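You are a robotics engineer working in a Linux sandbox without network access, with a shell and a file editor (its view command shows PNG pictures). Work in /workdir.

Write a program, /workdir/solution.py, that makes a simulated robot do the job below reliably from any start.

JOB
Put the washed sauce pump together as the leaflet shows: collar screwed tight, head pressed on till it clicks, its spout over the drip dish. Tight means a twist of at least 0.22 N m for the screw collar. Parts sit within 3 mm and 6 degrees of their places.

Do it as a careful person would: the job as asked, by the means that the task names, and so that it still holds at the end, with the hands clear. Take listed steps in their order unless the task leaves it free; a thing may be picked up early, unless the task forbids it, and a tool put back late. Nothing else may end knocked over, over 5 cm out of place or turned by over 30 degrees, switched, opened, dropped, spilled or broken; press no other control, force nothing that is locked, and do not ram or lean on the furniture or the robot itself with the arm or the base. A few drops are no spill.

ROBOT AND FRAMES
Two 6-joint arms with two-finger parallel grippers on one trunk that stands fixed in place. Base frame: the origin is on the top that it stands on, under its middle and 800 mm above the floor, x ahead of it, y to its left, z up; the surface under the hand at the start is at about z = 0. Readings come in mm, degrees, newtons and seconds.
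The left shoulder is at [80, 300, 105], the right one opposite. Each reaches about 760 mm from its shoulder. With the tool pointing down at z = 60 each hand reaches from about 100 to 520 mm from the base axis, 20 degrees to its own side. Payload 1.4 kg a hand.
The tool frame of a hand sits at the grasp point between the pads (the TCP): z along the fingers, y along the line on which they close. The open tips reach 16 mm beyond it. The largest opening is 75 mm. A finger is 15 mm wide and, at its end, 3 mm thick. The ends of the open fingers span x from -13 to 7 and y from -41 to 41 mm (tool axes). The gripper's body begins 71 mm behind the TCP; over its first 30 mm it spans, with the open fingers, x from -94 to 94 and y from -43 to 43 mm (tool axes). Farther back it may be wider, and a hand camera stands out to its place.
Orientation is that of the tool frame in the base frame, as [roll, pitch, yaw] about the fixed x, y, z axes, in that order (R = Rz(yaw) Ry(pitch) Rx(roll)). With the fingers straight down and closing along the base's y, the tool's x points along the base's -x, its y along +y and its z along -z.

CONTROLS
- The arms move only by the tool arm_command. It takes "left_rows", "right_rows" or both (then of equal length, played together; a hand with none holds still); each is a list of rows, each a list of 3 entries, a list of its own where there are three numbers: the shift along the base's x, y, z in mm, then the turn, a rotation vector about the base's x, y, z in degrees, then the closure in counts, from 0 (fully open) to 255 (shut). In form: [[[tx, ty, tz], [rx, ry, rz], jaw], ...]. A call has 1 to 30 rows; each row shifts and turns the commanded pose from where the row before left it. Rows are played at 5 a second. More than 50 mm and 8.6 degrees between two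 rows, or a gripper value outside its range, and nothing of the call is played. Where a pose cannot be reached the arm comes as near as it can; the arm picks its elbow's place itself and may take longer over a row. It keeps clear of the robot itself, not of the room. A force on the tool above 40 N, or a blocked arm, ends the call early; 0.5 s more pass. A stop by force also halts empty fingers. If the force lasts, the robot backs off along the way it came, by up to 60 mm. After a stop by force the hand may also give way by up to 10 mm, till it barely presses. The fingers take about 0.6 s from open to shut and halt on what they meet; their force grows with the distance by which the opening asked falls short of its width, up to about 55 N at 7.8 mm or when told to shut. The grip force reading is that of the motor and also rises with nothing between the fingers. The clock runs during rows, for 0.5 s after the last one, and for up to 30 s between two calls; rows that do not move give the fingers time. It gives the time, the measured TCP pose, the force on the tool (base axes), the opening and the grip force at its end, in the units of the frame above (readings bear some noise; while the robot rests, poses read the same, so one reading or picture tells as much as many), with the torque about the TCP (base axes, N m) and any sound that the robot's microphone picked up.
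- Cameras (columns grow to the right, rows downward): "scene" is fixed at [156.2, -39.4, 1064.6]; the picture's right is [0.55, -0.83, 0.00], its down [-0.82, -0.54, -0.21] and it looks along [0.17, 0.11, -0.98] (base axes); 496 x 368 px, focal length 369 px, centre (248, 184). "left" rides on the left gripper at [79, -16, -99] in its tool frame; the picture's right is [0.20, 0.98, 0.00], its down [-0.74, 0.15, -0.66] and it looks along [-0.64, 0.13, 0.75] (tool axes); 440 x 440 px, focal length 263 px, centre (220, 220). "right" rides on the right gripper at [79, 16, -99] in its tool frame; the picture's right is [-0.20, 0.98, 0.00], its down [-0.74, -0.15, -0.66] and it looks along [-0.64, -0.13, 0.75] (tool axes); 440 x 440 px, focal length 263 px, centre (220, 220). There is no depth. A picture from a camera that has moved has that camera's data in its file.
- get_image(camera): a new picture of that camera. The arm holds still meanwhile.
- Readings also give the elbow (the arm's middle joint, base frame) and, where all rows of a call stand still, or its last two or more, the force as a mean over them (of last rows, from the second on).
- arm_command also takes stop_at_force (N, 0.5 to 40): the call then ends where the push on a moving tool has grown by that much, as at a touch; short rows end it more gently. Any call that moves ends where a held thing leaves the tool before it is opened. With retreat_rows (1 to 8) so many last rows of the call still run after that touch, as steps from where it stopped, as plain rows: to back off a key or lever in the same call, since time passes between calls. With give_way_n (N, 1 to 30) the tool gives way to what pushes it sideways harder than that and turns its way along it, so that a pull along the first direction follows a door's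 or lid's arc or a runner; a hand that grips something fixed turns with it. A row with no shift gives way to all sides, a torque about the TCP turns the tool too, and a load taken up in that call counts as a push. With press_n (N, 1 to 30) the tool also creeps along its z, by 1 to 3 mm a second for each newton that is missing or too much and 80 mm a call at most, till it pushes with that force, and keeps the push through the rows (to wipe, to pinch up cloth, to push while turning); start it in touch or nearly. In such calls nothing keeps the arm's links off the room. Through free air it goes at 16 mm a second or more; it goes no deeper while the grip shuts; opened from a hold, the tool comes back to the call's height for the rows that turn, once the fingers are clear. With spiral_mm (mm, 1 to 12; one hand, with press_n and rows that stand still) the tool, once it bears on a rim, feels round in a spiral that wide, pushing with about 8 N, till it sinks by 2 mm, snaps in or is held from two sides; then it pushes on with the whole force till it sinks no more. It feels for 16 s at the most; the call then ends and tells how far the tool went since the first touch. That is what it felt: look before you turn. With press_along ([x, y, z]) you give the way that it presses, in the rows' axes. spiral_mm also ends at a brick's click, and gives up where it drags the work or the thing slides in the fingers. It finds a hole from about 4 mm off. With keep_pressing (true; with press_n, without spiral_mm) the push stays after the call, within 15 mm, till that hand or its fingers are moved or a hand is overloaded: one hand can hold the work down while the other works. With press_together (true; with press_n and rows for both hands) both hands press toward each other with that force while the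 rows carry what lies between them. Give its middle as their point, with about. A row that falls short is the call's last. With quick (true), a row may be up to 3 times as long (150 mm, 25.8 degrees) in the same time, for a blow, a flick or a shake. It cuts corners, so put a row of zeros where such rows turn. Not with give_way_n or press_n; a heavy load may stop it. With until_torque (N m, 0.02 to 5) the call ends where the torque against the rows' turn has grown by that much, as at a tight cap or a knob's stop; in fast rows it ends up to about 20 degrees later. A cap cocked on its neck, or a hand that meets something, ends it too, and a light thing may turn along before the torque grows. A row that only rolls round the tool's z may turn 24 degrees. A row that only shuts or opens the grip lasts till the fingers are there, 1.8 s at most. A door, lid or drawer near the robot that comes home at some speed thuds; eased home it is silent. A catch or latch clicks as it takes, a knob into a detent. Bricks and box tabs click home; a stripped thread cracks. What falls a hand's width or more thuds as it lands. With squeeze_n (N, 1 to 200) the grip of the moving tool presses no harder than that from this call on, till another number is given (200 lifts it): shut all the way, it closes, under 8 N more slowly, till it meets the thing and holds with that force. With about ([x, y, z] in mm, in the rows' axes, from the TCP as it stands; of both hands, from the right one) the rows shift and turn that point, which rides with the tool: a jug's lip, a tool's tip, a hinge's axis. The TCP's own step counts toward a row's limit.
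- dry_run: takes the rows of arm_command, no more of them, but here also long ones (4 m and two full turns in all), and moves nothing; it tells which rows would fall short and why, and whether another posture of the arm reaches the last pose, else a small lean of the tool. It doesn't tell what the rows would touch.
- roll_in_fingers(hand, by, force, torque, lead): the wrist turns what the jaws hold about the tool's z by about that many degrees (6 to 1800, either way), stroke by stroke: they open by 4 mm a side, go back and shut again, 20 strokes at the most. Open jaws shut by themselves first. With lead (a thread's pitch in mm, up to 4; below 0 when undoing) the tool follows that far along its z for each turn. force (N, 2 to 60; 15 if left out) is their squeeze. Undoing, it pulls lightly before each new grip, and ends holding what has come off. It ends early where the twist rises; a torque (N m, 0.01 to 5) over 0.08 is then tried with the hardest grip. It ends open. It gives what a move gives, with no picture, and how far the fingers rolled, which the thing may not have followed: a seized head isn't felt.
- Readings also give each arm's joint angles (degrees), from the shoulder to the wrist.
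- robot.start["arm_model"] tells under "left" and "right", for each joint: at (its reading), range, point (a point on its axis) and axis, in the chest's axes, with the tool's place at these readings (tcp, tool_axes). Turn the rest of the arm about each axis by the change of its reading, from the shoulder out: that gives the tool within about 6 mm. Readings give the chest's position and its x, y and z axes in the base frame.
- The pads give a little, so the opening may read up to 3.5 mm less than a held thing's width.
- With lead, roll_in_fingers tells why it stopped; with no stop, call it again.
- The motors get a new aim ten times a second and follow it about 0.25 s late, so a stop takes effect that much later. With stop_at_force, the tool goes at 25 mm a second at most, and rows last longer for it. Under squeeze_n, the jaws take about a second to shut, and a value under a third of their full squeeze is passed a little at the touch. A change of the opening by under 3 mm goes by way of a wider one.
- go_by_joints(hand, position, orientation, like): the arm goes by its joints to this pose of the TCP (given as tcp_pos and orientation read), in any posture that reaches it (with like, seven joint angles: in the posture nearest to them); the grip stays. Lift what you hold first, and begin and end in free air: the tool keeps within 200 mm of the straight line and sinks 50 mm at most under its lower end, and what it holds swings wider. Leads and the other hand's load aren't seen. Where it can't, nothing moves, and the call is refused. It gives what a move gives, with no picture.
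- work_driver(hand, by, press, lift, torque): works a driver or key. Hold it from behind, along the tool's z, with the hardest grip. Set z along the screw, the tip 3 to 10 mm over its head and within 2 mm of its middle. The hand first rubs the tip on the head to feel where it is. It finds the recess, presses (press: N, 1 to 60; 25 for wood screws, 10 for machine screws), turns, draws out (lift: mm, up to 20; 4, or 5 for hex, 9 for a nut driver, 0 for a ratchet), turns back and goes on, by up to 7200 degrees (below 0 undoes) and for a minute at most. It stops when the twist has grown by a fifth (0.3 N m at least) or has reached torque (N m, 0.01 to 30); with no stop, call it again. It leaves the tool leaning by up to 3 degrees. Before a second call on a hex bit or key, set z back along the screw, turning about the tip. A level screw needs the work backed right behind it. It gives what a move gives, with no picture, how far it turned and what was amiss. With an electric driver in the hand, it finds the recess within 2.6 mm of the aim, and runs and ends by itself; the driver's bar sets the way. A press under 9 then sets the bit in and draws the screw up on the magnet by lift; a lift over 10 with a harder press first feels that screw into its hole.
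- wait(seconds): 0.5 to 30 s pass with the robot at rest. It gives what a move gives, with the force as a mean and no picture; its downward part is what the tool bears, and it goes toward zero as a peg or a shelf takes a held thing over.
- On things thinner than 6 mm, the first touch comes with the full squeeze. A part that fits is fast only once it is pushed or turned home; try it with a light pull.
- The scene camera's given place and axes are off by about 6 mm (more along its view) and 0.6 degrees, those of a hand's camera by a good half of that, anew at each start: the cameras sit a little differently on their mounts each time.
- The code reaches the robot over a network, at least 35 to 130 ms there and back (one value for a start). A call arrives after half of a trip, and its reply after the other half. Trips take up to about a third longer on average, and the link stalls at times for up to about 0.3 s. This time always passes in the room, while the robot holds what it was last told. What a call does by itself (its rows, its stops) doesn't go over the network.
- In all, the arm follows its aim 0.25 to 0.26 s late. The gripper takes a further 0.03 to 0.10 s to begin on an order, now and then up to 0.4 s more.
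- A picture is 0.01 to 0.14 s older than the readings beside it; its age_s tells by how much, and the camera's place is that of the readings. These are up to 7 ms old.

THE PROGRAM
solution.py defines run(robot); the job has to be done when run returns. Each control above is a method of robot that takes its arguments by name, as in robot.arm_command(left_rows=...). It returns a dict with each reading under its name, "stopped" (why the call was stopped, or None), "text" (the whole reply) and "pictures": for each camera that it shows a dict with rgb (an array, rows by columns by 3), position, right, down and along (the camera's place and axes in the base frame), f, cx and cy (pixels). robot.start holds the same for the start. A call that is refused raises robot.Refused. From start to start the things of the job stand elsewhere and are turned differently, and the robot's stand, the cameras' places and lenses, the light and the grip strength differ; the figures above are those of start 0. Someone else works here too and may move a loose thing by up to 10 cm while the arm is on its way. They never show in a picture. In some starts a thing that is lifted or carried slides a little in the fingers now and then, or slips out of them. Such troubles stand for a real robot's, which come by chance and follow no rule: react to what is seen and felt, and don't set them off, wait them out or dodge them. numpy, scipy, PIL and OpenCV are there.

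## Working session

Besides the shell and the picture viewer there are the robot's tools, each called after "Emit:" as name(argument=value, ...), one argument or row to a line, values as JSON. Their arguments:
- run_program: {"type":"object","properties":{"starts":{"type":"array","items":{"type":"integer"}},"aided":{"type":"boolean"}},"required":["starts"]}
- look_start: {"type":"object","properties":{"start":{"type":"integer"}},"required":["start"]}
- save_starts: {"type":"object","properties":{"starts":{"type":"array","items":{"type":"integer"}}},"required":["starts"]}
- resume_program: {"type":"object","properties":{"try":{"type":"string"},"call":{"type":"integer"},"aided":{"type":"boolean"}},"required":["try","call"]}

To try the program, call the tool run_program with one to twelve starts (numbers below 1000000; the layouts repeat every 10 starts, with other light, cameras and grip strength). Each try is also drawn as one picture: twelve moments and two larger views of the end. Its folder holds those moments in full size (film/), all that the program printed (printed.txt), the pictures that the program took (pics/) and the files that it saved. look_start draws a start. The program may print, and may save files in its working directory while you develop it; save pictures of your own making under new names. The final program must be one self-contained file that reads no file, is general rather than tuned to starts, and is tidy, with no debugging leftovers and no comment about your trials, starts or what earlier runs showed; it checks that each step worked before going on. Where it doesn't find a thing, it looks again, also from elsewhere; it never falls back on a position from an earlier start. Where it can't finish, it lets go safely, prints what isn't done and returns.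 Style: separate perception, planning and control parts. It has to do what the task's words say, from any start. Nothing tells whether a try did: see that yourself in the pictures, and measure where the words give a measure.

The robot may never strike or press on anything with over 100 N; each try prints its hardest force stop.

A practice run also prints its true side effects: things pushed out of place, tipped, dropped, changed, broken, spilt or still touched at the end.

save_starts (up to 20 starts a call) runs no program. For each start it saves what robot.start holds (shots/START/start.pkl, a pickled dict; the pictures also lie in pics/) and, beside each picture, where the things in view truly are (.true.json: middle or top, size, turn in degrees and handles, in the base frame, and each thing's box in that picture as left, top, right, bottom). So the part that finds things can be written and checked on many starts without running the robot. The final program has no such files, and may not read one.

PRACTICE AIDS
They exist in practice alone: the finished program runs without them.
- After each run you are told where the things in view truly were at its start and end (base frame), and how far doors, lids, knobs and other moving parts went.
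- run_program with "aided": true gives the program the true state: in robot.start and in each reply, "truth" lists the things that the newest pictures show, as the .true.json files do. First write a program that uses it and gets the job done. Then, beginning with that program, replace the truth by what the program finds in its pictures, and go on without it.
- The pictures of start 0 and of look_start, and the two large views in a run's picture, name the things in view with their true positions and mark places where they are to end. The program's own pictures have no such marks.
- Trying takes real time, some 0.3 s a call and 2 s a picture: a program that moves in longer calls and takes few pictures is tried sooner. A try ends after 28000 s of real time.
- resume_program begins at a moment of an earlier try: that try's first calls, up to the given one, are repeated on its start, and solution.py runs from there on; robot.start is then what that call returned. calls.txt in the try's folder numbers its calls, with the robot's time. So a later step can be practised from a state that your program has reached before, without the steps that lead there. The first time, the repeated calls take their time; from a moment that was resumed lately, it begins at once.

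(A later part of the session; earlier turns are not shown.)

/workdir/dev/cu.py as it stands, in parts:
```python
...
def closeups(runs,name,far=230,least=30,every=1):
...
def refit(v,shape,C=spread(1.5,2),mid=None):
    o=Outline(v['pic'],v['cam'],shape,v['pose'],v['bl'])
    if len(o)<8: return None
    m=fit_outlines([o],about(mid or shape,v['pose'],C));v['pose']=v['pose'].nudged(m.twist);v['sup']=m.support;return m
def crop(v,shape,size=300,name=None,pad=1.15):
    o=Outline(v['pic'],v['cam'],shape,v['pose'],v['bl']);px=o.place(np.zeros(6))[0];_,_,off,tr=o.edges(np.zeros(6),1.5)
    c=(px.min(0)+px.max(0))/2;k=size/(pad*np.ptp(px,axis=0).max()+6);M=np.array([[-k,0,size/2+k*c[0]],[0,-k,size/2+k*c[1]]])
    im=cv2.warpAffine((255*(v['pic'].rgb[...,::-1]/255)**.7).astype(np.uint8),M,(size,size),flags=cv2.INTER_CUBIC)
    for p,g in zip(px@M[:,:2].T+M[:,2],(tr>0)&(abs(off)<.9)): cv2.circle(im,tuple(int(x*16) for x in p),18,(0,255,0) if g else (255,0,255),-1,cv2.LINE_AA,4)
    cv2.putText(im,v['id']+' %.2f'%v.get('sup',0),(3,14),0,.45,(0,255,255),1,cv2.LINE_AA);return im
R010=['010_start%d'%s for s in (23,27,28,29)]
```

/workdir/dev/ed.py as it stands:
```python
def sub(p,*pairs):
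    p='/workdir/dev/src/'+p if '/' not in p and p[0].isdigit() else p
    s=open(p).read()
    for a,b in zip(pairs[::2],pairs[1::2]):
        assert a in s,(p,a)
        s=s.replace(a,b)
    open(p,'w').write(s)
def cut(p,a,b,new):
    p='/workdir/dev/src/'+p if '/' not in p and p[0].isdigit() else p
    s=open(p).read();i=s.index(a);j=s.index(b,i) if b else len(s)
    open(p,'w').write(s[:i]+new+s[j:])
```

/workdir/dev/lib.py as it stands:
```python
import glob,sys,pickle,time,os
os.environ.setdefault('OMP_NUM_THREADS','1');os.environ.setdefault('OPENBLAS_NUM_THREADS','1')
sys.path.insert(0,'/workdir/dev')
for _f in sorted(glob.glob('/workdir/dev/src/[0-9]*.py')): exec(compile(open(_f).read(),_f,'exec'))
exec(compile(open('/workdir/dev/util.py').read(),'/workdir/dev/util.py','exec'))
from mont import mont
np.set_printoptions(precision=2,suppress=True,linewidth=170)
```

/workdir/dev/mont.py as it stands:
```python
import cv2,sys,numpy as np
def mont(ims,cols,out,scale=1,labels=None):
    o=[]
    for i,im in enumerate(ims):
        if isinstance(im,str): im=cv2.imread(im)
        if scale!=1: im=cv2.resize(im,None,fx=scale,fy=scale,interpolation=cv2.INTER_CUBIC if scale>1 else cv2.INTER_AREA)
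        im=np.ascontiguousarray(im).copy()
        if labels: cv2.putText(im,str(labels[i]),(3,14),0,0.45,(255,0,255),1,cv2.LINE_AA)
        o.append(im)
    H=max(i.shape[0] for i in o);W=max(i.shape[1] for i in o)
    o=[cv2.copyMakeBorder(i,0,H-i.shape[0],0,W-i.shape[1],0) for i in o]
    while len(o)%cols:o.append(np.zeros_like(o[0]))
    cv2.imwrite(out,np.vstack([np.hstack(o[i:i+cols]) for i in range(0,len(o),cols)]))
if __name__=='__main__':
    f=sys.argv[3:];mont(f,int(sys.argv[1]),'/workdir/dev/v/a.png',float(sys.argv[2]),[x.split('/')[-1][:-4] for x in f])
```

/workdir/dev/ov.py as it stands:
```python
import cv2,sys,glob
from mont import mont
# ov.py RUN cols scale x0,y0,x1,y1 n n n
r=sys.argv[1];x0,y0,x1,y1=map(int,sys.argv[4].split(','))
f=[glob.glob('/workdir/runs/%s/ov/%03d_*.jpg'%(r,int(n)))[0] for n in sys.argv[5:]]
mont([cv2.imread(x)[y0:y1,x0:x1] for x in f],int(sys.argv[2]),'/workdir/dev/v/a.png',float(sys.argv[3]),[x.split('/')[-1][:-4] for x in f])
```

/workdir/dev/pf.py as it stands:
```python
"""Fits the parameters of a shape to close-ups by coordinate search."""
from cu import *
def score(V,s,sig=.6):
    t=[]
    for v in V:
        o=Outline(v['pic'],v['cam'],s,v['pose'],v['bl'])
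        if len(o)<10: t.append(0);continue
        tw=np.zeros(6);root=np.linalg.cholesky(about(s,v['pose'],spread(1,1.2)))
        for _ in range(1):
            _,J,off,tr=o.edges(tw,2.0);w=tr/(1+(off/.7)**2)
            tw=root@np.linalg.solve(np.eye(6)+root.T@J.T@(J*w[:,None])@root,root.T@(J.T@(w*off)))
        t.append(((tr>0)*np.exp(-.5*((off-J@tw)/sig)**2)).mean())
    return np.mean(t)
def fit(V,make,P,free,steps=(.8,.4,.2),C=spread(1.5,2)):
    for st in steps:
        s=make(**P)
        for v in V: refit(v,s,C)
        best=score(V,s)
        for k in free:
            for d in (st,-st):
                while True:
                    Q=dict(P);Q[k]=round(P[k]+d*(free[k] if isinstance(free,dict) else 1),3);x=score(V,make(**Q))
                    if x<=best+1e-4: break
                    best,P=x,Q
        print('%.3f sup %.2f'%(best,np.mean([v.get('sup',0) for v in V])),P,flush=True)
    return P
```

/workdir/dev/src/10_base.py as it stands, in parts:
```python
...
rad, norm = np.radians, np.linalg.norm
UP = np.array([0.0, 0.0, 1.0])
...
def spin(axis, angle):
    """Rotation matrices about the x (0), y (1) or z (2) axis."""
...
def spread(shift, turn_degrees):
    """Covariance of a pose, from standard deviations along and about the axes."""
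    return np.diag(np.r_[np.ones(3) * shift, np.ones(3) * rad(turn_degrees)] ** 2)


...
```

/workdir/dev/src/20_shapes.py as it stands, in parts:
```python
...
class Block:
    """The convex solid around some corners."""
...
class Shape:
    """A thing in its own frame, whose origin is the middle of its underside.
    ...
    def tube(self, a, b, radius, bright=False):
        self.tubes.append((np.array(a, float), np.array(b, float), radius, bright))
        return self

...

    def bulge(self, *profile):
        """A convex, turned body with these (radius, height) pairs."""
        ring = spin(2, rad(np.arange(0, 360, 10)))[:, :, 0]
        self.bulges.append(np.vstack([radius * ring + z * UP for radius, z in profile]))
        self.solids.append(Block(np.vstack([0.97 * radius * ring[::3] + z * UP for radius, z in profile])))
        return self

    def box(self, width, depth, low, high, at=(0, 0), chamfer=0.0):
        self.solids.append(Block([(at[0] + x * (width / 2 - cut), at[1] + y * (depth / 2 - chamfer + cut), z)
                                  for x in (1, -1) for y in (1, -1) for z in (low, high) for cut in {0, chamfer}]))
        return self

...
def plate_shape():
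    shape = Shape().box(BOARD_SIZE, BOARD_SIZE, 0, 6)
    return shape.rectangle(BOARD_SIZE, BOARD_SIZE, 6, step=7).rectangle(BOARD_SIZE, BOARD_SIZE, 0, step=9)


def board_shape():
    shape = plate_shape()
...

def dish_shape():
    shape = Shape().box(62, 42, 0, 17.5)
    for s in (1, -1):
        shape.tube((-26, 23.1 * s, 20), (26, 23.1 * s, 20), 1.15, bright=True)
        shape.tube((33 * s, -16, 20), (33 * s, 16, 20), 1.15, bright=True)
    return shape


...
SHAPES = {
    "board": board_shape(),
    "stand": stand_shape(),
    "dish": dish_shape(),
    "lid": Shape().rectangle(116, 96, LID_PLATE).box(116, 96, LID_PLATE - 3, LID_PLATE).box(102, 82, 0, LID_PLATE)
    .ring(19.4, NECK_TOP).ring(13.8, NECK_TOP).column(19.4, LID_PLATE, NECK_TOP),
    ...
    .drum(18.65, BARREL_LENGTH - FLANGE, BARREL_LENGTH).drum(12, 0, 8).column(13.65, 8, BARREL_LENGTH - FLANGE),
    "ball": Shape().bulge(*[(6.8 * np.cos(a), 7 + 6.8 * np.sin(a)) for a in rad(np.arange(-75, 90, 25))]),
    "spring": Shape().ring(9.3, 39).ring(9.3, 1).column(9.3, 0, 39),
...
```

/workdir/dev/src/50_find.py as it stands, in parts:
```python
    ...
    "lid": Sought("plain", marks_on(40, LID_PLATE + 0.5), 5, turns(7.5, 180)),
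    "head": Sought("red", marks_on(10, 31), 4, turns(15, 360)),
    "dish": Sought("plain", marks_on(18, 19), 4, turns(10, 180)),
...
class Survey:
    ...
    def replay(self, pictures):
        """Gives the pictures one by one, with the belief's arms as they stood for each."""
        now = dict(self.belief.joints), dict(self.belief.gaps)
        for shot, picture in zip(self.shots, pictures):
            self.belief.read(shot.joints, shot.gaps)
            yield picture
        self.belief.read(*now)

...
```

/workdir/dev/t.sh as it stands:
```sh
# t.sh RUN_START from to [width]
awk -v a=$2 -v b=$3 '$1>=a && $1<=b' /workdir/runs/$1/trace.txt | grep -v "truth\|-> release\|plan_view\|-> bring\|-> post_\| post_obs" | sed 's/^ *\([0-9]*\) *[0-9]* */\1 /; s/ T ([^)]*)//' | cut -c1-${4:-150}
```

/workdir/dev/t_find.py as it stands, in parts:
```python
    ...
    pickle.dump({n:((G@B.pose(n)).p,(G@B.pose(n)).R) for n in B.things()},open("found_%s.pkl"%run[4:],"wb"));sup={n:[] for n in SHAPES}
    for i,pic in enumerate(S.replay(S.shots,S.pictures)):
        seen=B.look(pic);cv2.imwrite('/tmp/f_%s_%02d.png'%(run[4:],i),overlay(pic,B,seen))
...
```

```bash
cd /workdir/dev; cat > q1.py <<'E'
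from pf import *
ims=[]
for name,far in (('lid',260),('dish',260),('collar',220),('barrel',220),('stand',330),('ball',200)):
    V=closeups(R010,name,far,14 if name=='ball' else 30,2);s=SHAPES[name]
    for v in V: refit(v,s,spread(1,1))
    S=np.array([v['sup'] for v in V]);print(name,len(V),np.percentile(S,(0,10,25,50,75)))
    if name in sys.argv[1:]:
        o=np.argsort(S);ims+=[crop(V[i],s,310) for i in o[np.linspace(0,len(o)*.5,15//len(sys.argv[1:])).astype(int)]]
mont(ims,5,'v/a.png')
E
python3 q1.py lid dish stand
```

```text
lid 100 [0.31 0.74 0.8  0.85 0.9 ]
dish 48 [0.42 0.54 0.58 0.71 0.85]
collar 65 [0.57 0.75 0.78 0.82 0.88]
barrel 42 [0.13 0.78 0.83 0.91 0.94]
stand 117 [0.52 0.62 0.71 0.77 0.82]
ball 7 [0.59 0.62 0.66 0.68 0.72]
```

View /workdir/dev/v/a.png

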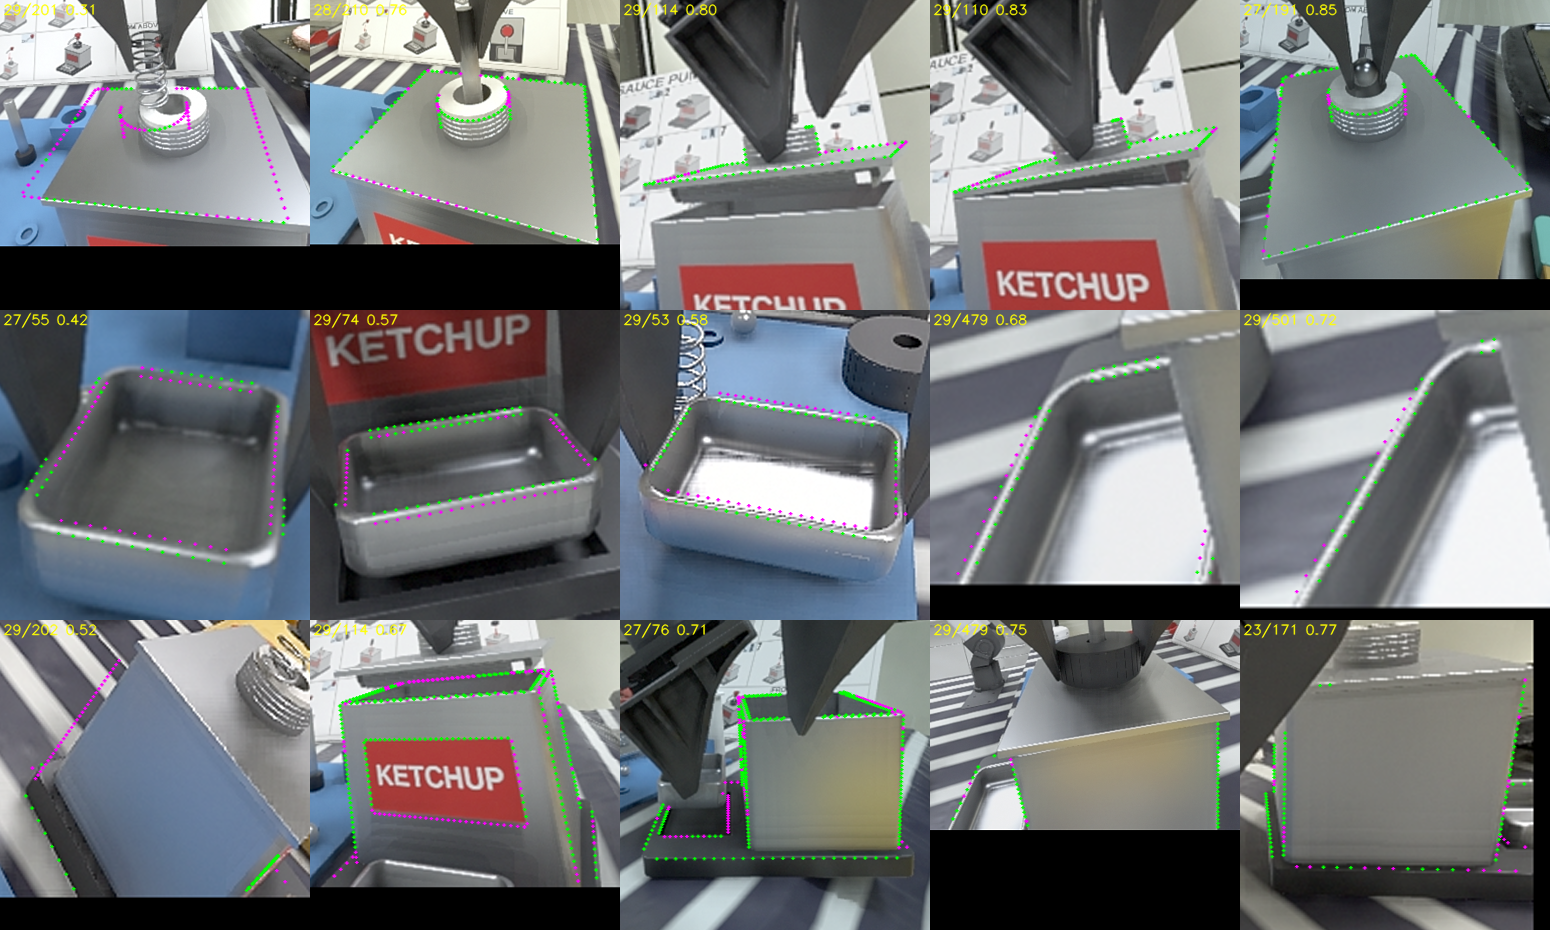

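```bash
cd /workdir/dev; python3 - <<'E'
from ed import *
sub('20_shapes.py','''    def bulge(self, *profile):
        """A convex, turned body with these (radius, height) pairs."""
        ring = spin(2, rad(np.arange(0, 360, 10)))[:, :, 0]
        self.bulges.append(np.vstack([radius * ring + z * UP for radius, z in profile]))
        self.solids.append(Block(np.vstack([0.97 * radius * ring[::3] + z * UP for radius, z in profile])))
        return self
''','''    def bulge(self, *profile, core=(0, 0)):
        """A convex body whose skin lies, by (radius, height) pairs, round an axis or a rectangular core."""
        ring = spin(2, rad(np.arange(5, 360, 10)))[:, :, 0]
        self.bulges.append(np.vstack([radius * ring + np.sign(ring) * (*core, 0) + z * UP for radius, z in profile]))
        if not any(core):
            self.solids.append(Block(np.vstack([0.97 * radius * ring[::3] + z * UP for radius, z in profile])))
        return self
''')
E
cat > d1.py <<'E'
from pf import *
def dish(cx,cy,R,zr,t,rb,zb,rb0):
    s=Shape().box(62,42,0,17.5).bulge((rb0,0),(rb,zb),(R+.7*t,zr-.7*t),(R+t,zr),(R+.7*t,zr+.7*t),(R,zr+t),core=(cx-R,cy-R))
    for k in (1,-1):
        s.tube((-26,cy*k,zr),(26,cy*k,zr),t,bright=True);s.tube((cx*k,-16,zr),(cx*k,16,zr),t,bright=True)
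    return s
P=dict(cx=33,cy=23.1,R=6,zr=20,t=1.15,rb=4.5,zb=2.5,rb0=2)
V=closeups(R010,'dish',260,40);V=[v for v in V if v['B'].parent['dish']!='stand'];print(len(V));s=dish(**P)
for v in V:
    for _ in range(2): refit(v,s,spread(1.5,1.5))
P=fit(V,dish,P,dict(rb=1,rb0=1,zb=1,R=1,zr=1,cx=.5,cy=.5,t=.3),(.8,.4,.4,.2));s=dish(**P)
for v in V: refit(v,s)
print(' '.join('%s:%.2f'%(v['id'],v['sup']) for v in V))
mont([crop(v,s,310) for v in V[::max(1,len(V)//15)][:15]],5,'v/a.png')
E
python3 d1.py
```

```text
39
0.682 sup 0.66 {'cx': 33, 'cy': 23.1, 'R': 7.6, 'zr': 20, 't': 0.91, 'rb': 2.1, 'zb': 2.5, 'rb0': 1.2}
0.712 sup 0.79 {'cx': 33, 'cy': 23.1, 'R': 7.6, 'zr': 20, 't': 0.79, 'rb': 2.1, 'zb': 2.9, 'rb0': 0.0}
0.720 sup 0.81 {'cx': 33, 'cy': 23.1, 'R': 7.6, 'zr': 20, 't': 0.79, 'rb': 1.3, 'zb': 3.7, 'rb0': 0.0}
0.720 sup 0.81 {'cx': 32.9, 'cy': 23.1, 'R': 7.6, 'zr': 20.2, 't': 0.79, 'rb': 1.3, 'zb': 3.7, 'rb0': 0.0}
23/44:0.94 23/46:0.91 23/50:0.88 23/53:0.71 23/60:0.87 23/63:0.85 23/65:0.85 23/69:0.71 23/72:0.87 23/75:0.86 23/85:0.86 27/45:0.72 27/47:0.70 27/52:0.58 27/55:0.60 27/63:0.73 27/65:0.88 27/67:0.91 27/72:0.90 27/75:0.89 27/78:0.88 27/84:0.81 28/44:0.88 28/46:0.85 28/50:0.63 28/52:0.71 28/55:0.72 28/63:0.70 29/44:0.88 29/46:0.88 29/50:0.74 29/53:0.79 29/59:0.88 29/62:0.92 29/64:0.94 29/68:0.80 29/71:0.82 29/74:0.79 29/80:0.79
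```

View /workdir/dev/v/a.png

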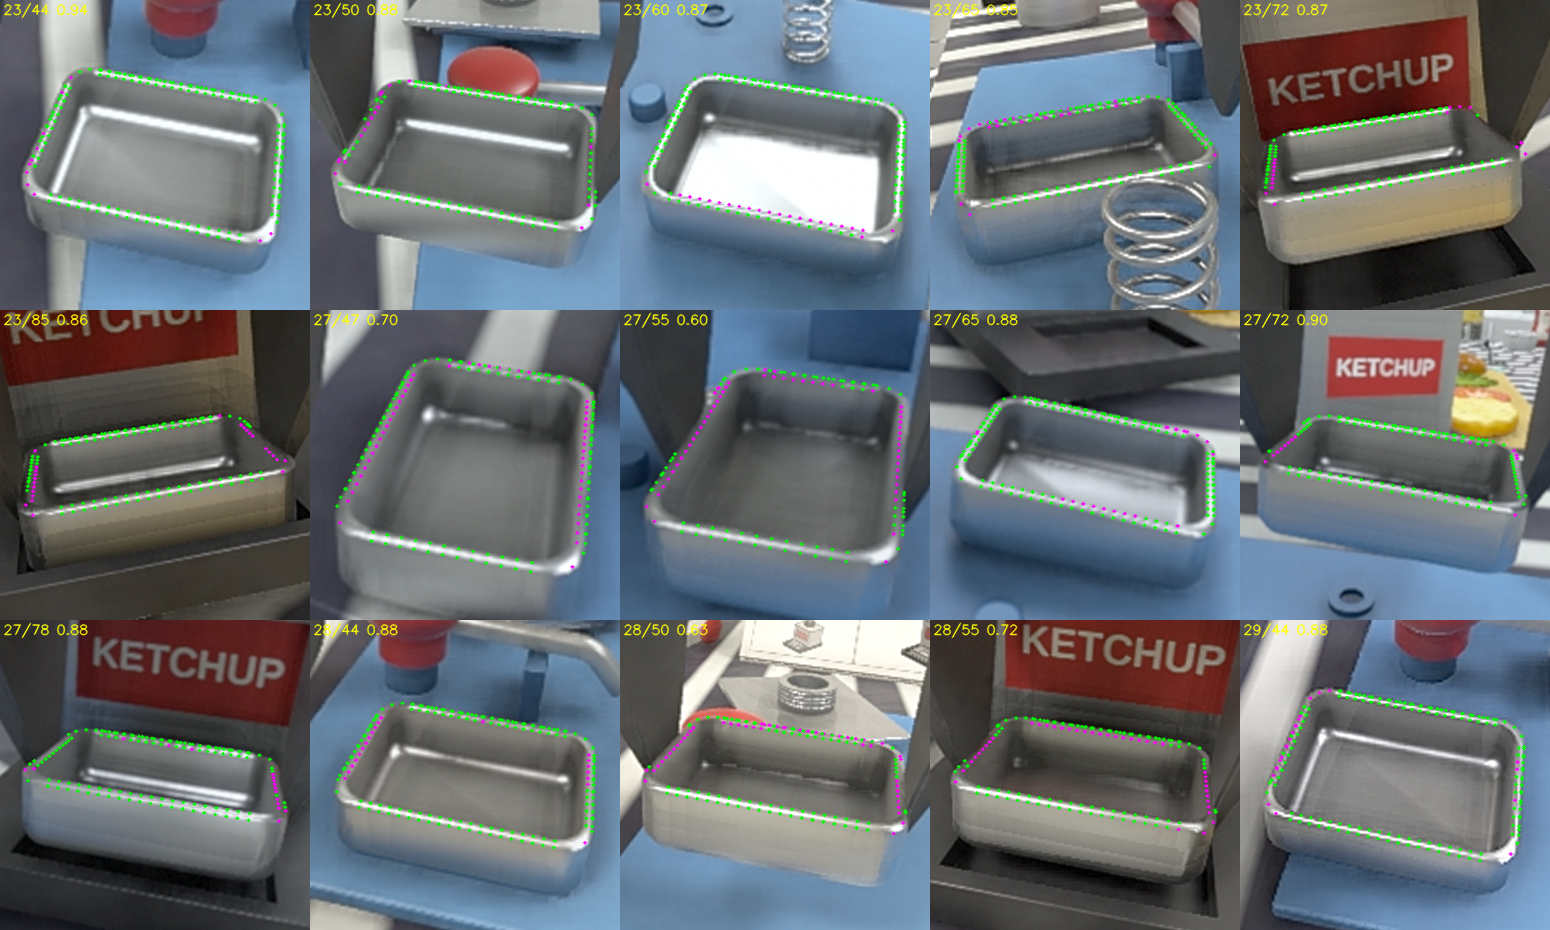

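```bash
cd /workdir/dev; cat > d1.py <<'E'
from pf import *
def dish(cx,cy,R,zr,t,rb,zb,rb0,o):
    s=Shape().box(62,42,2,17.5,chamfer=5).bulge((rb0,0),(rb,zb),(R+o,zr),(R+.7*o,zr+.7*o),(R,zr+o),core=(cx-R,cy-R))
    for k in (1,-1):
        s.tube((-26,cy*k,zr),(26,cy*k,zr),t,bright=True);s.tube((cx*k,-16,zr),(cx*k,16,zr),t,bright=True)
    return s
P=dict(cx=33,cy=23.1,R=6,zr=20,t=.9,rb=6.8,zb=2.5,rb0=4.5,o=1.2)
V=closeups(R010,'dish',260,40);V=[v for v in V if v['B'].parent['dish']!='stand'];print(len(V));s=dish(**P)
for v in V:
    for _ in range(2): refit(v,s,spread(1.5,1.5))
P=fit(V,dish,P,dict(rb=1,rb0=1,zb=1,zr=1,o=.5,cx=.5,cy=.5,t=.3),(.8,.4,.4,.2));s=dish(**P)
for v in V: refit(v,s)
print(' '.join('%s:%.2f'%(v['id'],v['sup']) for v in V))
mont([crop(v,s,310) for v in V[::max(1,len(V)//10)][:10]],5,'v/a.png')
E
python3 d1.py
```

```text
39
0.665 sup 0.77 {'cx': 33, 'cy': 23.1, 'R': 6, 'zr': 20, 't': 0.9, 'rb': 6.8, 'zb': 3.3, 'rb0': 3.7, 'o': 1.2}
0.696 sup 0.78 {'cx': 33.2, 'cy': 23.3, 'R': 6, 'zr': 20, 't': 0.78, 'rb': 6.8, 'zb': 3.3, 'rb0': 3.7, 'o': 1.0}
0.702 sup 0.80 {'cx': 33.2, 'cy': 23.3, 'R': 6, 'zr': 20, 't': 0.78, 'rb': 6.8, 'zb': 3.3, 'rb0': 3.7, 'o': 1.0}
0.703 sup 0.80 {'cx': 33.2, 'cy': 23.4, 'R': 6, 'zr': 20, 't': 0.78, 'rb': 6.8, 'zb': 3.3, 'rb0': 3.7, 'o': 1.0}
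23/44:0.91 23/46:0.88 23/50:0.86 23/53:0.69 23/60:0.76 23/63:0.88 23/65:0.85 23/69:0.74 23/72:0.85 23/75:0.87 23/85:0.83 27/45:0.65 27/47:0.70 27/52:0.61 27/55:0.62 27/63:0.69 27/65:0.86 27/67:0.85 27/72:0.86 27/75:0.90 27/78:0.81 27/84:0.84 28/44:0.88 28/46:0.85 28/50:0.67 28/52:0.73 28/55:0.74 28/63:0.73 29/44:0.86 29/46:0.85 29/50:0.74 29/53:0.74 29/59:0.84 29/62:0.90 29/64:0.96 29/68:0.80 29/71:0.83 29/74:0.78 29/80:0.78
```

View /workdir/dev/v/a.png

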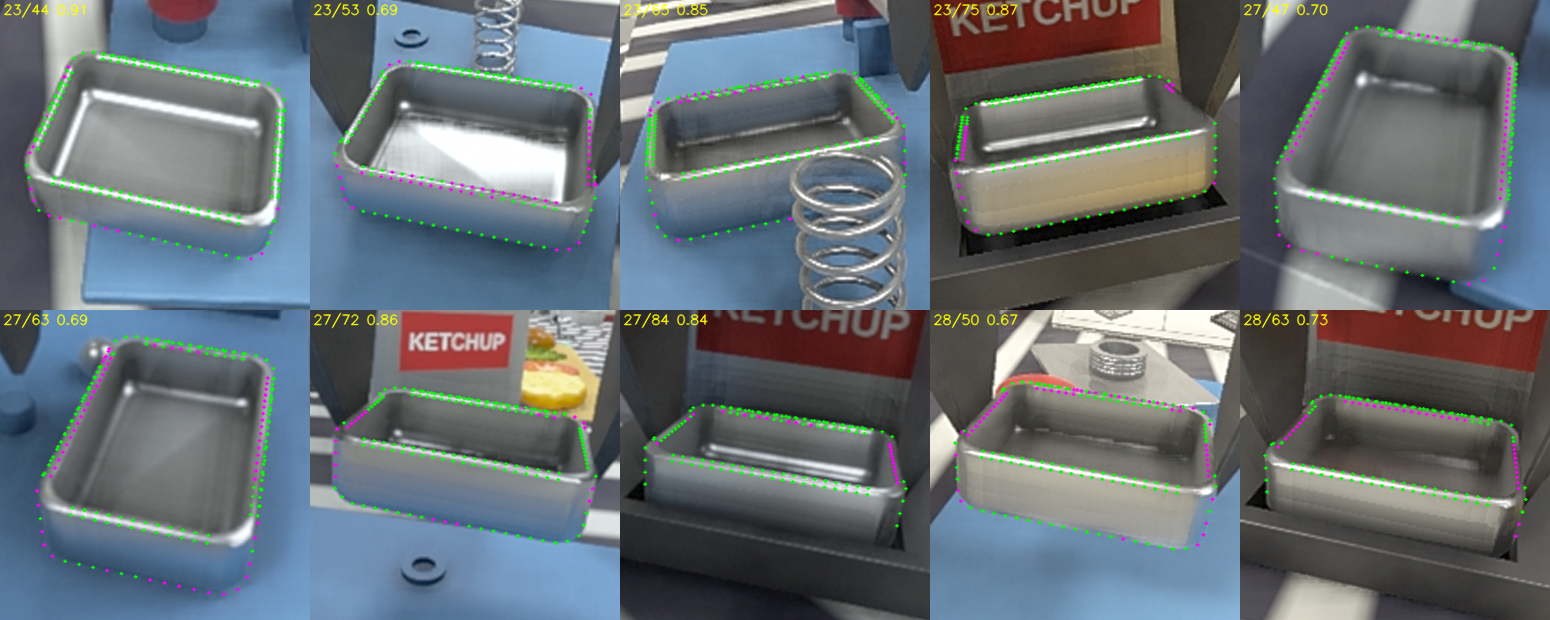

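```bash
cd /workdir/dev; python3 - <<'E'
from ed import *
cut('20_shapes.py','def dish_shape','    return shape\n\n\nBOARD_PLATE','''def dish_shape():
    shape = Shape().box(67.6, 47.8, 2, 19, chamfer=5.5)
    shape.bulge((4.6, 0), (7.7, 3.3), (8, 20), (7.7, 20.7), (7, 21), core=(26.2, 16.4))
    for s in (1, -1):
        shape.tube((-26, 23.3 * s, 20), (26, 23.3 * s, 20), 0.85, bright=True)
        shape.tube((33.2 * s, -16, 20), (33.2 * s, 16, 20), 0.85, bright=True)
''')
sub('20_shapes.py','np.arange(-75, 90, 25)','np.arange(-80, 90, 20)')
sub('t_find.py','S.replay(S.shots,S.pictures)','S.replay(S.pictures)')
E
cat > b1.py <<'E'
from pf import *
V=closeups(R010,'ball',220,12);print(len(V))
for r in (6.4,6.6,6.8,7,7.2):
    s=Shape().bulge(*[(r * np.cos(a), 7 + r * np.sin(a)) for a in rad(np.arange(-80, 90, 20))])
    for v in V: refit(v,s,spread(1,.1))
    print(r,np.percentile([v['sup'] for v in V],(0,25,50,75)),score(V,s))
E
python3 b1.py; (/usr/bin/time -f %MkB python3 t_find.py 0 > /tmp/f0 2>&1 & /usr/bin/time -f %MkB python3 t_find.py 1 >/tmp/f1 2>&1; wait; cat /tmp/f0 /tmp/f1)
```

```text
16
6.4 [0.38 0.46 0.52 0.64] 0.4776049462886574
6.6 [0.3  0.55 0.59 0.63] 0.49787668834265997
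6.8 [0.42 0.63 0.68 0.73] 0.5923470037026299
7 [0.5  0.68 0.73 0.8 ] 0.6825594746262842
7.2 [0.44 0.59 0.7  0.87] 0.6556551065984741
bash: line 161: /usr/bin/time: No such file or directory
bash: line 161: /usr/bin/time: No such file or directory
```

```bash
cd /workdir/dev; sed -i 's/(6.8 \* np.cos(a), 7 + 6.8 \* np.sin(a))/(7.05 * np.cos(a), 7 + 7.05 * np.sin(a))/' src/20_shapes.py; cat >> t_find.py <<'E'
import resource;print('peak MB',resource.getrusage(0).ru_maxrss//1024)
E
mkdir -p found_old; cp found_start*.pkl found_old/; (python3 t_find.py 0 > /tmp/f0 2>&1 & python3 t_find.py 1 >/tmp/f1 2>&1; wait; cat /tmp/f0 /tmp/f1)
```

```text
0 79s sta 1.00(-1 -1 0) t2/2 y0 lid 1.06(-0 -0 -0) t4/5 y-0 hea 0.76(-0 -0 -0) t1/1 y0 dis 1.20(-0 0 -0) t1/0 y1 col 1.03(0 -0 0) t11/12 bar 0.91(1 -1 1) t86/87 spr 0.91(-1 0 0) t0/0 pis 0.83(-0 -1 1) t1/0 bal 1.10(-0 0 0) t0/0
      boa 15/15 0.85 sta 7/7 0.80 dis 10/11 0.78 lid 17/17 0.83 bar 7/7 0.80 bal 9/10 0.85 spr 5/9 0.69 pis 5/8 0.71 col 12/12 0.83 hea 10/11 0.77
2 61s sta 0.81(-0 0 1) t3/3 y0 lid 1.12(-0 -0 0) t1/0 y0 hea 0.73(0 -1 0) t2/1 y-0 dis 1.14(-0 -0 -0) t7/7 y0 col 1.07(-0 0 1) t1/0 bar 0.96(-1 -0 0) t0/0 spr 1.03(0 -0 2) t0/0 pis 0.83(0 -0 1) t1/0 bal 0.96(0 0 1) t0/0
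      boa 18/18 0.86 sta 13/13 0.84 dis 7/9 0.69 lid 16/16 0.88 bar 9/10 0.82 bal 9/14 0.81 spr 14/14 0.85 pis 11/13 0.69 col 12/12 0.89 hea 10/13 0.80
4 77s sta 0.98(-2 1 1) t1/2 y-0 lid 1.12(-0 -1 0) t1/0 y0 hea 0.70(1 0 0) t2/4 y0 dis 1.25(0 1 -0) t0/0 y-0 col 1.15(-1 1 0) t0/0 bar 0.94(-1 -1 1) t0/0 spr 1.10(0 1 1) t0/0 pis 0.80(-1 -1 1) t1/0 bal 0.88(1 0 1) t0/0
      boa 17/17 0.85 sta 16/16 0.86 dis 10/11 0.77 lid 15/15 0.87 bar 8/9 0.83 bal 7/10 0.80 spr 14/14 0.84 pis 12/14 0.73 col 14/14 0.93 hea 10/10 0.79
6 84s sta 1.01(-1 -0 0) t0/0 y-0 lid 1.11(-0 -0 0) t0/0 y-0 hea 0.75(0 -0 0) t2/1 y-0 dis 1.00(-0 -0 1) t8/7 y-0 col 1.13(0 0 1) t0/0 bar 0.99(0 0 0) t0/0 spr 1.08(-0 0 1) t0/0 pis 0.91(0 0 1) t0/0 bal 0.82(0 -0 -0) t0/0
      boa 16/17 0.88 sta 11/12 0.80 dis 6/8 0.76 lid 16/16 0.85 bar 11/11 0.87 bal 8/9 0.73 spr 9/9 0.85 pis 12/13 0.74 col 12/12 0.95 hea 9/13 0.84
8 76s sta 1.03(-0 -0 1) t0/0 y-0 lid 1.10(-0 0 -0) t0/0 y0 head MISSING 0.38 dis 1.25(-0 -0 -0) t0/0 y0 col 1.02(-0 0 1) t0/0 bar 1.05(0 0 1) t0/0 spr 1.02(1 1 1) t0/0 pis 0.90(0 0 1) t0/0 bal 0.91(-1 -0 0) t0/0
      boa 17/18 0.89 sta 11/12 0.77 dis 13/13 0.81 lid 15/16 0.87 bar 10/10 0.82 bal 4/7 0.76 spr 7/7 0.78 pis 11/13 0.72 col 11/11 0.88 hea 0/0 0.00
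10 94s sta 0.99(-1 -0 -0) t2/2 y0 lid 1.03(0 -0 0) t4/5 y-0 hea 0.76(0 -1 1) t1/1 y-0 dis 1.20(0 -0 1) t1/0 y0 col 1.02(0 0 1) t12/12 bar 0.88(0 -1 1) t87/87 spr 0.96(0 -0 1) t1/0 pis 0.87(-0 -0 -0) t0/0 bal 1.01(0 0 1) t0/0
      boa 15/15 0.88 sta 4/4 0.84 dis 8/11 0.70 lid 16/16 0.84 bar 8/8 0.80 bal 8/10 0.85 spr 6/8 0.73 pis 7/7 0.68 col 9/9 0.83 hea 11/11 0.79
peak MB 362
1 65s sta 0.98(3 -0 1) t2/2 y1 lid 1.08(-1 1 -1) t1/0 y0 hea 0.73(0 0 -1) t2/1 y0 dis 1.18(0 -0 -0) t1/0 y-0 col 1.03(1 -1 1) t1/0 bar 0.99(2 1 1) t0/0 spr 0.89(-0 0 0) t1/0 pis 0.79(2 1 0) t0/0 bal 1.04(1 1 0) t0/0
      boa 15/16 0.84 sta 7/8 0.77 dis 9/13 0.73 lid 16/16 0.81 bar 9/9 0.84 bal 10/14 0.78 spr 5/6 0.70 pis 5/9 0.69 col 11/11 0.83 hea 8/8 0.71
3 62s sta 0.90(-1 -1 0) t0/0 y0 lid 1.05(0 -1 0) t5/5 y0 hea 0.74(0 -1 1) t2/1 y-0 dis 1.18(0 -0 2) t1/0 y0 col 1.15(-1 -0 1) t1/0 bar 1.05(-1 -1 1) t1/0 spr 1.05(-0 0 2) t0/0 pis 0.87(-0 -1 -0) t0/0 bal 0.80(-0 0 1) t0/0
      boa 15/15 0.88 sta 13/13 0.82 dis 8/9 0.75 lid 16/16 0.84 bar 13/13 0.90 bal 2/9 0.75 spr 10/10 0.83 pis 9/10 0.77 col 13/13 0.93 hea 9/10 0.79
5 74s sta 0.98(-0 0 -0) t3/3 y0 lid 1.12(-0 -1 -0) t1/0 y0 hea 0.72(0 -0 1) t3/3 y0 dis 1.18(1 -1 0) t0/0 y0 col 1.02(0 0 1) t1/0 bar 0.93(0 0 0) t1/0 spr 0.84(0 -1 0) t1/0 pis 0.81(1 -0 0) t0/0 bal 1.05(-0 0 0) t0/0
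      boa 18/18 0.82 sta 6/8 0.77 dis 10/12 0.70 lid 15/16 0.81 bar 6/7 0.83 bal 7/7 0.87 spr 7/11 0.69 pis 8/14 0.66 col 11/11 0.86 hea 8/14 0.73
7 82s sta 1.04(-1 1 1) t2/2 y0 lid 1.13(0 -0 0) t0/0 y-0 hea 0.73(0 -1 0) t1/1 y-0 dis 1.22(1 -0 2) t6/7 y-0 col 1.12(0 0 2) t1/0 bar 1.05(0 -0 0) t0/0 spr 1.01(-0 0 1) t0/0 pis 0.93(-0 -0 1) t1/0 bal 1.03(0 0 1) t0/0
      boa 18/19 0.85 sta 10/10 0.81 dis 9/10 0.76 lid 18/18 0.88 bar 15/15 0.87 bal 10/13 0.81 spr 7/8 0.79 pis 14/14 0.74 col 11/11 0.90 hea 14/14 0.76
9 77s sta 1.00(-0 0 1) t0/0 y-0 lid 1.13(-0 -0 1) t0/0 y-0 hea 0.75(1 -1 1) t1/1 y-0 dis 1.24(0 -1 2) t1/0 y-0 col 1.00(0 0 2) t2/0 bar 0.99(0 -0 0) t0/0 spr 1.07(-0 0 2) t0/0 pis 0.91(0 -0 2) t0/0 bal 0.99(0 0 1) t0/0
      boa 16/17 0.86 sta 11/12 0.80 dis 10/11 0.70 lid 14/15 0.87 bar 9/10 0.87 bal 7/9 0.77 spr 10/10 0.86 pis 12/13 0.81 col 9/9 0.87 hea 8/10 0.78
16 77s sta 0.89(-1 0 1) t0/0 y-0 lid 1.14(0 -0 0) t0/0 y-0 hea 0.75(1 -1 1) t1/1 y-0 dis 1.10(0 -0 2) t8/7 y0 col 1.13(0 0 1) t1/0 bar 0.97(-0 0 0) t0/0 spr 1.08(0 0 2) t1/0 pis 0.92(-0 0 1) t0/0 bal 0.81(0 -0 0) t0/0
      boa 16/17 0.89 sta 12/13 0.79 dis 8/9 0.79 lid 14/14 0.85 bar 10/10 0.84 bal 4/9 0.75 spr 9/9 0.84 pis 13/13 0.77 col 12/12 0.94 hea 7/9 0.86
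peak MB 375
```

```bash
cd /workdir/dev; sh t.sh 010_start27 385 420 190
```

```text
385 look r boar:0.90/40 head:NO
385 shows head True
386 . r 14 at (325.0 168.5 102.3) lag (-1.7 -1.2 -4.2) (-1.1 0.8 -0.8) F (1.5 1.0 -0.2) gap 61.1 0.1   
387 look r head:NO
387 shows head True
388 . r 9 at (318.8 183.3 98.0) lag (0.4 -1.2 5.7) (0.2 -0.5 0.1) F (1.4 0.9 0.5) gap 61.1 0.0   
389 . r 8 at (317.6 183.9 87.9) lag (-0.6 -1.6 1.3) (-0.1 -0.2 0.2) F (-0.3 -1.1 -0.3) gap 61.1 0.1   
390 . r 7 at (318.3 185.4 95.5) lag (-0.8 -0.5 4.6) (0.2 -0.3 0.1) F (-6.2 -6.1 -1.6) gap 61.1 0.1   
391 . r 5 at (319.0 184.7 96.4) lag (-0.1 -1.2 5.5) (0.2 -0.4 0.1) F (-2.3 -0.9 -0.4) gap 37.2 57.7   
392 . r 11 at (320.1 184.7 136.3) lag (1.1 -1.3 0.3) (-0.3 -0.2 0.3) F (-5.5 -5.6 -4.2) gap 37.2 57.6   
393 look r head:NO
393 insert head
393 bring head stand (0.0 32.0 152.0)(0.0 0.0)0 17 0 1
394 . r 23 at (358.7 -186.4 271.5) lag (-0.3 1.7 1.5) (-0.2 0.9 0.7) F (1.9 2.6 1.6) gap 37.2 57.6   
395 . l 15 at (416.4 -35.8 293.9) lag (1.1 2.1 5.5) (-0.7 0.0 0.6) F (-2.1 0.9 -2.3) gap 74.9 0.1   
396 look r lid:NO pist:0.77/48~(-0.1 0.1 0.5 2.0) coll:0.61/44 head:NO
397 look l lid:0.65/43 pist:NO coll:0.56/93 head:NO
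397 enter head@(-7.9 -3.8 37.3)(-0.4 -1.3)1 17 0 [right,left]
397 align head@(-7.9 -3.8 37.3)(-0.4 -1.3)1 24.00 [right,left]
398 . r 12 at (353.7 -193.6 260.5) lag (-0.8 -0.6 2.0) (-0.3 0.6 0.3) F (0.2 1.3 0.6) gap 37.2 57.9   
399 look r lid:0.65/37 pist:NO coll:NO head:NO
400 look l lid:0.67/42 pist:NO coll:0.59/93 head:0.62/77
401 . r 11 at (355.4 -193.0 258.1) lag (-0.2 0.5 -0.2) (0.1 -0.0 -0.0) F (-0.8 -1.2 -3.7) gap 37.2 57.9   
401 -> align None head@(0.0 -0.5 23.8)(-0.1 0.1)-0 
401 sink head@(0.0 -0.5 23.8)(-0.1 0.1)-0 9 13
402 . r 11 at (356.9 -193.6 246.9) lag (1.2 -0.1 3.6) (0.1 -0.4 -0.2) F (0.0 1.2 1.8) gap 37.2 58.2   
402 -> sink True head@(-0.9 0.9 12.6)(0.2 0.3)-0 
402 -> enter None head@(-0.9 0.9 12.6)(0.2 0.3)-0 
402 press_head head@(-0.9 0.9 12.6)(0.2 0.3)-0 [right,left]
402 sink head@(-0.9 0.9 12.6)(0.2 0.3)-0 2.00 8.00
403 . r 8 at (357.6 -194.5 246.9) lag (2.0 -1.1 10.5) (0.3 -1.9 -0.4) F (0.7 1.6 4.9) gap 37.2 58.3   
404 . r 7 at (357.5 -193.6 246.6) lag (3.7 -1.3 13.6) (0.3 -2.8 -0.6) F (0.1 -1.5 4.2) gap 37.2 57.8   
405 . r 7 at (357.6 -194.4 246.3) lag (5.5 -2.3 16.7) (0.5 -3.7 -0.7) F (0.2 0.1 4.7) gap 37.2 58.0   
405 -> sink False head@(-2.5 2.8 12.2)(1.7 3.2)-1 
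406 . r 10 at (356.0 -195.9 245.7) lag (11.1 -0.8 22.0) (1.1 -5.6 -1.3) F (-1.0 1.1 5.0) gap 37.2 57.6   
407 . r 10 at (352.5 -196.5 236.9) lag (23.2 1.4 33.6) (2.1 -10.1 -2.1) F (-0.2 0.4 8.2) gap 37.2 58.0   
408 . r 10 at (351.3 -195.4 232.0) lag (35.2 3.6 46.6) (2.7 -14.7 -2.6) F (-0.1 -1.0 13.6) gap 37.2 58.0   snap
409 . r 12 at (354.4 -195.2 234.5) lag (3.1 0.2 2.5) (0.1 -0.9 -0.4) F (0.6 -0.4 0.7) gap 37.2 57.4   
409 -> press_head None head@(2.5 1.1 0.2)(0.9 -0.3)-1 
410 look r lid:0.69/48 pist:NO coll:NO head:NO
411 look l lid:0.66/41 pist:NO coll:0.67/93 head:NO
411 release head@(1.9 0.5 0.8)(0.9 -0.2)-1
412 . r 6 at (352.9 -195.0 233.7) lag (1.5 -0.1 1.4) (-0.0 -0.4 -0.1) F (0.1 -0.1 0.5) gap 61.4 0.0   
413 . r 10 at (329.6 -184.3 257.0) lag (1.0 -0.2 0.8) (0.0 -0.2 -0.3) F (0.0 -1.1 -0.9) gap 61.4 0.0   
413 check_seat head [right,left]
414 look r lid:0.64/45 coll:0.65/91 head:NO
415 look l lid:0.69/42 pist:NO coll:0.78/92 head:NO
415 !! Lost the head is not where it was
415 !! Lost the head is not where it was
415 recover .
415 search head
415 tour . 150.00
416 . r 12 at (254.6 -399.5 266.7) lag (2.1 -1.6 1.4) (-0.1 -0.1 -0.4) F (0.2 0.6 -0.2) gap 61.4 0.0   
417 . l 22 at (335.5 -38.5 209.2) lag (3.8 -1.3 3.4) (0.7 -0.2 0.1) F (1.1 -0.2 0.9) gap 74.9 0.0   
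420 . l 35 at (327.5 -67.0 211.3) lag (2.2 -0.0 5.1) (-0.6 0.9 -0.3) F (0.9 -1.0 1.4) gap 74.9 0.1   
```

```bash
cd /workdir/dev; sed -i 's/marks_on(10, 31), 4/marks_on(10, 33), 4/' src/50_find.py
grep -n "truth head\|truth stand" ../runs/010_start27/trace.txt | cut -c1-150 | tail -8; sh t.sh 010_start27 420 520 170 | grep -v " look " | head -50
```

```text
740:431  979      truth stand [339.0, -171.0, 98.0] -144.0 2 belief off (1.8 5.4 2.4) rel (341.7 -164.4 50.5)(1.5 -1.0)-144
747:431  979      truth head [342.0, -172.0, 217.0] -155.0 2
767:458 1034      truth stand [339.0, -171.0, 98.0] -144.0 2 belief off (1.9 5.3 2.3) rel (341.8 -164.4 50.3)(1.5 -1.0)-144
774:458 1034      truth head [344.0, -171.0, 217.0] -160.0 2
798:493 1122      truth stand [339.0, -171.0, 98.0] -144.0 2 belief off (2.0 5.3 2.2) rel (341.9 -164.3 50.2)(1.6 -1.0)-144
805:493 1122      truth head [352.0, -170.0, 217.0] -174.0 2
811:493 1122   truth stand [339.0, -171.0, 98.0] -144.0 2 belief off (2.0 5.3 2.2) rel (341.9 -164.3 50.2)(1.6 -1.0)-144
818:493 1122   truth head [352.0, -170.0, 217.0] -174.0 2
420 . l 35 at (327.5 -67.0 211.3) lag (2.2 -0.0 5.1) (-0.6 0.9 -0.3) F (0.9 -1.0 1.4) gap 74.9 0.1   
422 . l 23 at (248.5 307.3 265.0) lag (4.2 -1.2 6.6) (0.3 -1.0 -0.5) F (-0.4 -0.7 1.0) gap 74.9 0.0   
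423 . r 11 at (338.0 -276.6 214.8) lag (-0.3 -2.3 0.8) (0.1 -0.0 -0.7) F (-1.4 -0.1 -0.7) gap 74.7 0.1   
425 . r 14 at (271.0 -173.6 215.4) lag (3.2 0.2 2.9) (0.3 -0.3 -0.1) F (0.2 -0.8 0.8) gap 74.7 0.1   
427 . r 18 at (434.9 -236.4 233.7) lag (-0.0 -2.4 3.0) (-0.8 -0.0 -0.2) F (-0.1 0.4 0.6) gap 74.7 0.1   
429 . r 9 at (255.5 -250.1 211.1) lag (2.4 -1.3 2.7) (-0.5 0.5 0.1) F (1.1 -0.6 0.0) gap 74.7 0.0   
431 locate (339.2 91.1 48.1)(-0.0 0.1)-89 head .
431 -> locate [0.40,(304.5 -197.5 45.7)(-3.0 1.2)-84] 2.1s
431 tour . 150.00
432 . r 19 at (253.2 -396.5 265.4) lag (1.1 0.8 0.4) (0.3 -0.2 -0.3) F (0.5 -0.3 -1.0) gap 74.7 0.0   
433 . l 6 at (315.6 244.5 229.7) lag (0.8 -0.8 4.7) (-0.1 -0.5 -0.2) F (-0.6 1.0 -0.6) gap 74.9 0.0   
435 . l 8 at (372.0 245.9 222.7) lag (1.6 -1.8 4.8) (-0.3 -1.0 0.3) F (-1.4 -0.2 -2.0) gap 74.9 0.0   
437 . l 8 at (452.5 216.3 212.7) lag (1.2 -0.9 5.2) (0.1 -0.9 -0.3) F (-3.3 0.8 -2.7) gap 74.9 0.1   
439 . l 22 at (331.2 111.0 220.6) lag (2.7 -3.3 4.2) (-0.6 0.7 -0.0) F (0.7 -1.0 2.0) gap 74.9 0.0   
441 . l 7 at (285.7 165.9 223.0) lag (2.3 -2.0 5.0) (-0.3 0.9 -0.1) F (-0.5 -0.2 0.8) gap 74.9 0.0   
443 . l 22 at (245.9 307.3 261.8) lag (1.8 -1.2 3.3) (0.2 -0.4 -0.2) F (0.2 -1.5 -2.1) gap 74.9 0.2   
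444 . r 18 at (347.1 -209.4 235.4) lag (1.5 -1.6 0.7) (-0.5 0.1 -0.1) F (-1.0 -0.4 -1.5) gap 74.7 0.1   
446 . r 8 at (351.9 -58.7 239.6) lag (2.5 -1.5 3.0) (-0.2 0.1 -0.4) F (-0.2 -0.5 -1.5) gap 74.7 0.1   
448 . r 7 at (280.6 49.8 237.1) lag (1.7 -2.0 3.4) (-0.7 -0.7 -0.0) F (-0.1 -0.9 0.6) gap 74.7 0.1   
450 . r 21 at (193.8 137.3 208.9) lag (0.9 -0.5 2.0) (0.4 0.3 -0.8) F (-0.2 0.1 -0.2) gap 74.7 0.1   
452 . r 12 at (383.2 -85.2 211.0) lag (1.4 1.9 1.4) (0.6 -0.0 -0.2) F (0.8 0.7 -0.3) gap 74.7 0.1   
454 . r 13 at (415.8 -303.1 209.8) lag (2.6 -0.4 2.4) (-0.3 -0.3 -0.2) F (2.4 0.1 0.6) gap 74.7 0.0   
456 . r 19 at (256.3 -163.0 220.6) lag (1.6 0.7 2.3) (0.4 0.3 -0.3) F (0.3 -0.3 1.0) gap 74.7 0.0   
458 locate (339.2 91.1 48.1)(-0.0 0.1)-89 head .
458 -> locate [0.56,(483.7 346.3 43.8)(0.7 3.3)-90] 11.6s
458 tour . 150.00
459 . r 21 at (252.9 -397.6 265.3) lag (0.7 -0.1 0.5) (-0.2 0.1 -0.1) F (0.5 0.4 -2.6) gap 74.7 0.0   
460 . l 14 at (261.7 170.7 247.6) lag (2.5 -0.1 4.6) (1.0 -0.5 0.3) F (1.6 0.4 2.7) gap 74.9 0.0   
462 . l 11 at (202.4 176.2 221.4) lag (1.9 -3.1 5.4) (0.1 -0.5 0.5) F (-0.6 -0.6 1.3) gap 74.9 0.0   
464 . l 24 at (298.4 266.2 225.8) lag (1.2 -2.5 5.5) (-0.9 0.5 0.1) F (0.5 -0.7 0.8) gap 74.9 0.1   
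466 . l 8 at (352.4 134.5 243.1) lag (0.7 -0.3 5.4) (-0.1 0.8 0.2) F (-0.4 1.5 -1.0) gap 74.9 0.0   
468 . l 14 at (335.8 221.7 208.9) lag (2.2 -2.3 3.2) (-0.5 0.1 -0.4) F (1.9 0.0 0.5) gap 74.9 0.0   
470 . l 9 at (426.4 206.4 209.9) lag (1.3 -2.6 4.7) (-0.5 -0.7 -0.5) F (-1.5 0.9 -0.8) gap 74.9 0.1   
472 . l 19 at (399.7 -72.2 250.6) lag (2.7 -2.1 6.1) (-0.6 0.8 -0.3) F (0.0 0.4 0.5) gap 74.9 0.2   
474 . l 24 at (245.5 307.1 263.9) lag (1.5 -1.4 5.6) (0.5 -0.7 -0.4) F (-0.3 -0.2 0.9) gap 74.9 0.1   
475 . r 18 at (280.7 -301.3 213.1) lag (2.0 -1.5 2.8) (-0.7 0.1 0.1) F (-0.1 -0.3 0.4) gap 74.7 0.1   
477 . r 16 at (324.4 -11.7 219.7) lag (0.5 -3.2 3.3) (-0.6 -0.1 -0.2) F (-0.6 -0.5 0.0) gap 74.7 0.0   
479 . r 14 at (228.4 -75.3 214.9) lag (1.2 0.1 1.6) (0.1 -0.0 -0.8) F (-0.1 -1.2 -0.7) gap 74.7 0.0   
481 . r 7 at (178.7 -143.6 202.7) lag (2.6 -2.1 2.0) (0.1 0.1 -0.8) F (0.3 1.4 1.2) gap 74.7 0.0   
483 . r 12 at (427.7 -85.8 216.1) lag (0.6 -0.5 2.5) (0.7 -0.0 -0.2) F (-1.6 -1.1 -1.7) gap 74.7 0.1   
485 . r 12 at (393.5 2.6 211.8) lag (2.2 -1.8 4.1) (1.0 0.3 -0.4) F (-0.7 -0.2 0.1) gap 74.7 0.1   
487 . r 22 at (253.0 141.7 204.9) lag (3.2 -3.0 2.3) (0.1 -0.4 -0.5) F (-0.5 1.0 1.0) gap 74.7 0.0   
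489 . r 19 at (473.4 -246.3 214.1) lag (1.1 -0.8 0.2) (-0.1 -0.2 -0.3) F (-5.8 -0.6 -5.3) gap 74.7 0.2   
491 . r 11 at (487.7 -310.7 209.7) lag (2.0 -1.7 3.7) (0.2 -0.5 -0.4) F (0.6 -0.4 0.7) gap 74.7 0.1   
493 locate (339.2 91.1 48.1)(-0.0 0.1)-89 head .
493 -> locate [0.48,(461.3 334.9 48.2)(-2.4 1.5)-91] 11.0s
493 !! GiveUp the head cannot be found
493 !! GiveUp the head cannot be found
493 !! GiveUp the head cannot be found
493 END cpu 209.91074388
```

```bash
cd /workdir/dev; python3 ov.py 010_start27 4 0.45 0,0,880,880 399 400 410 411 414 415
```

```text
(no output)
```

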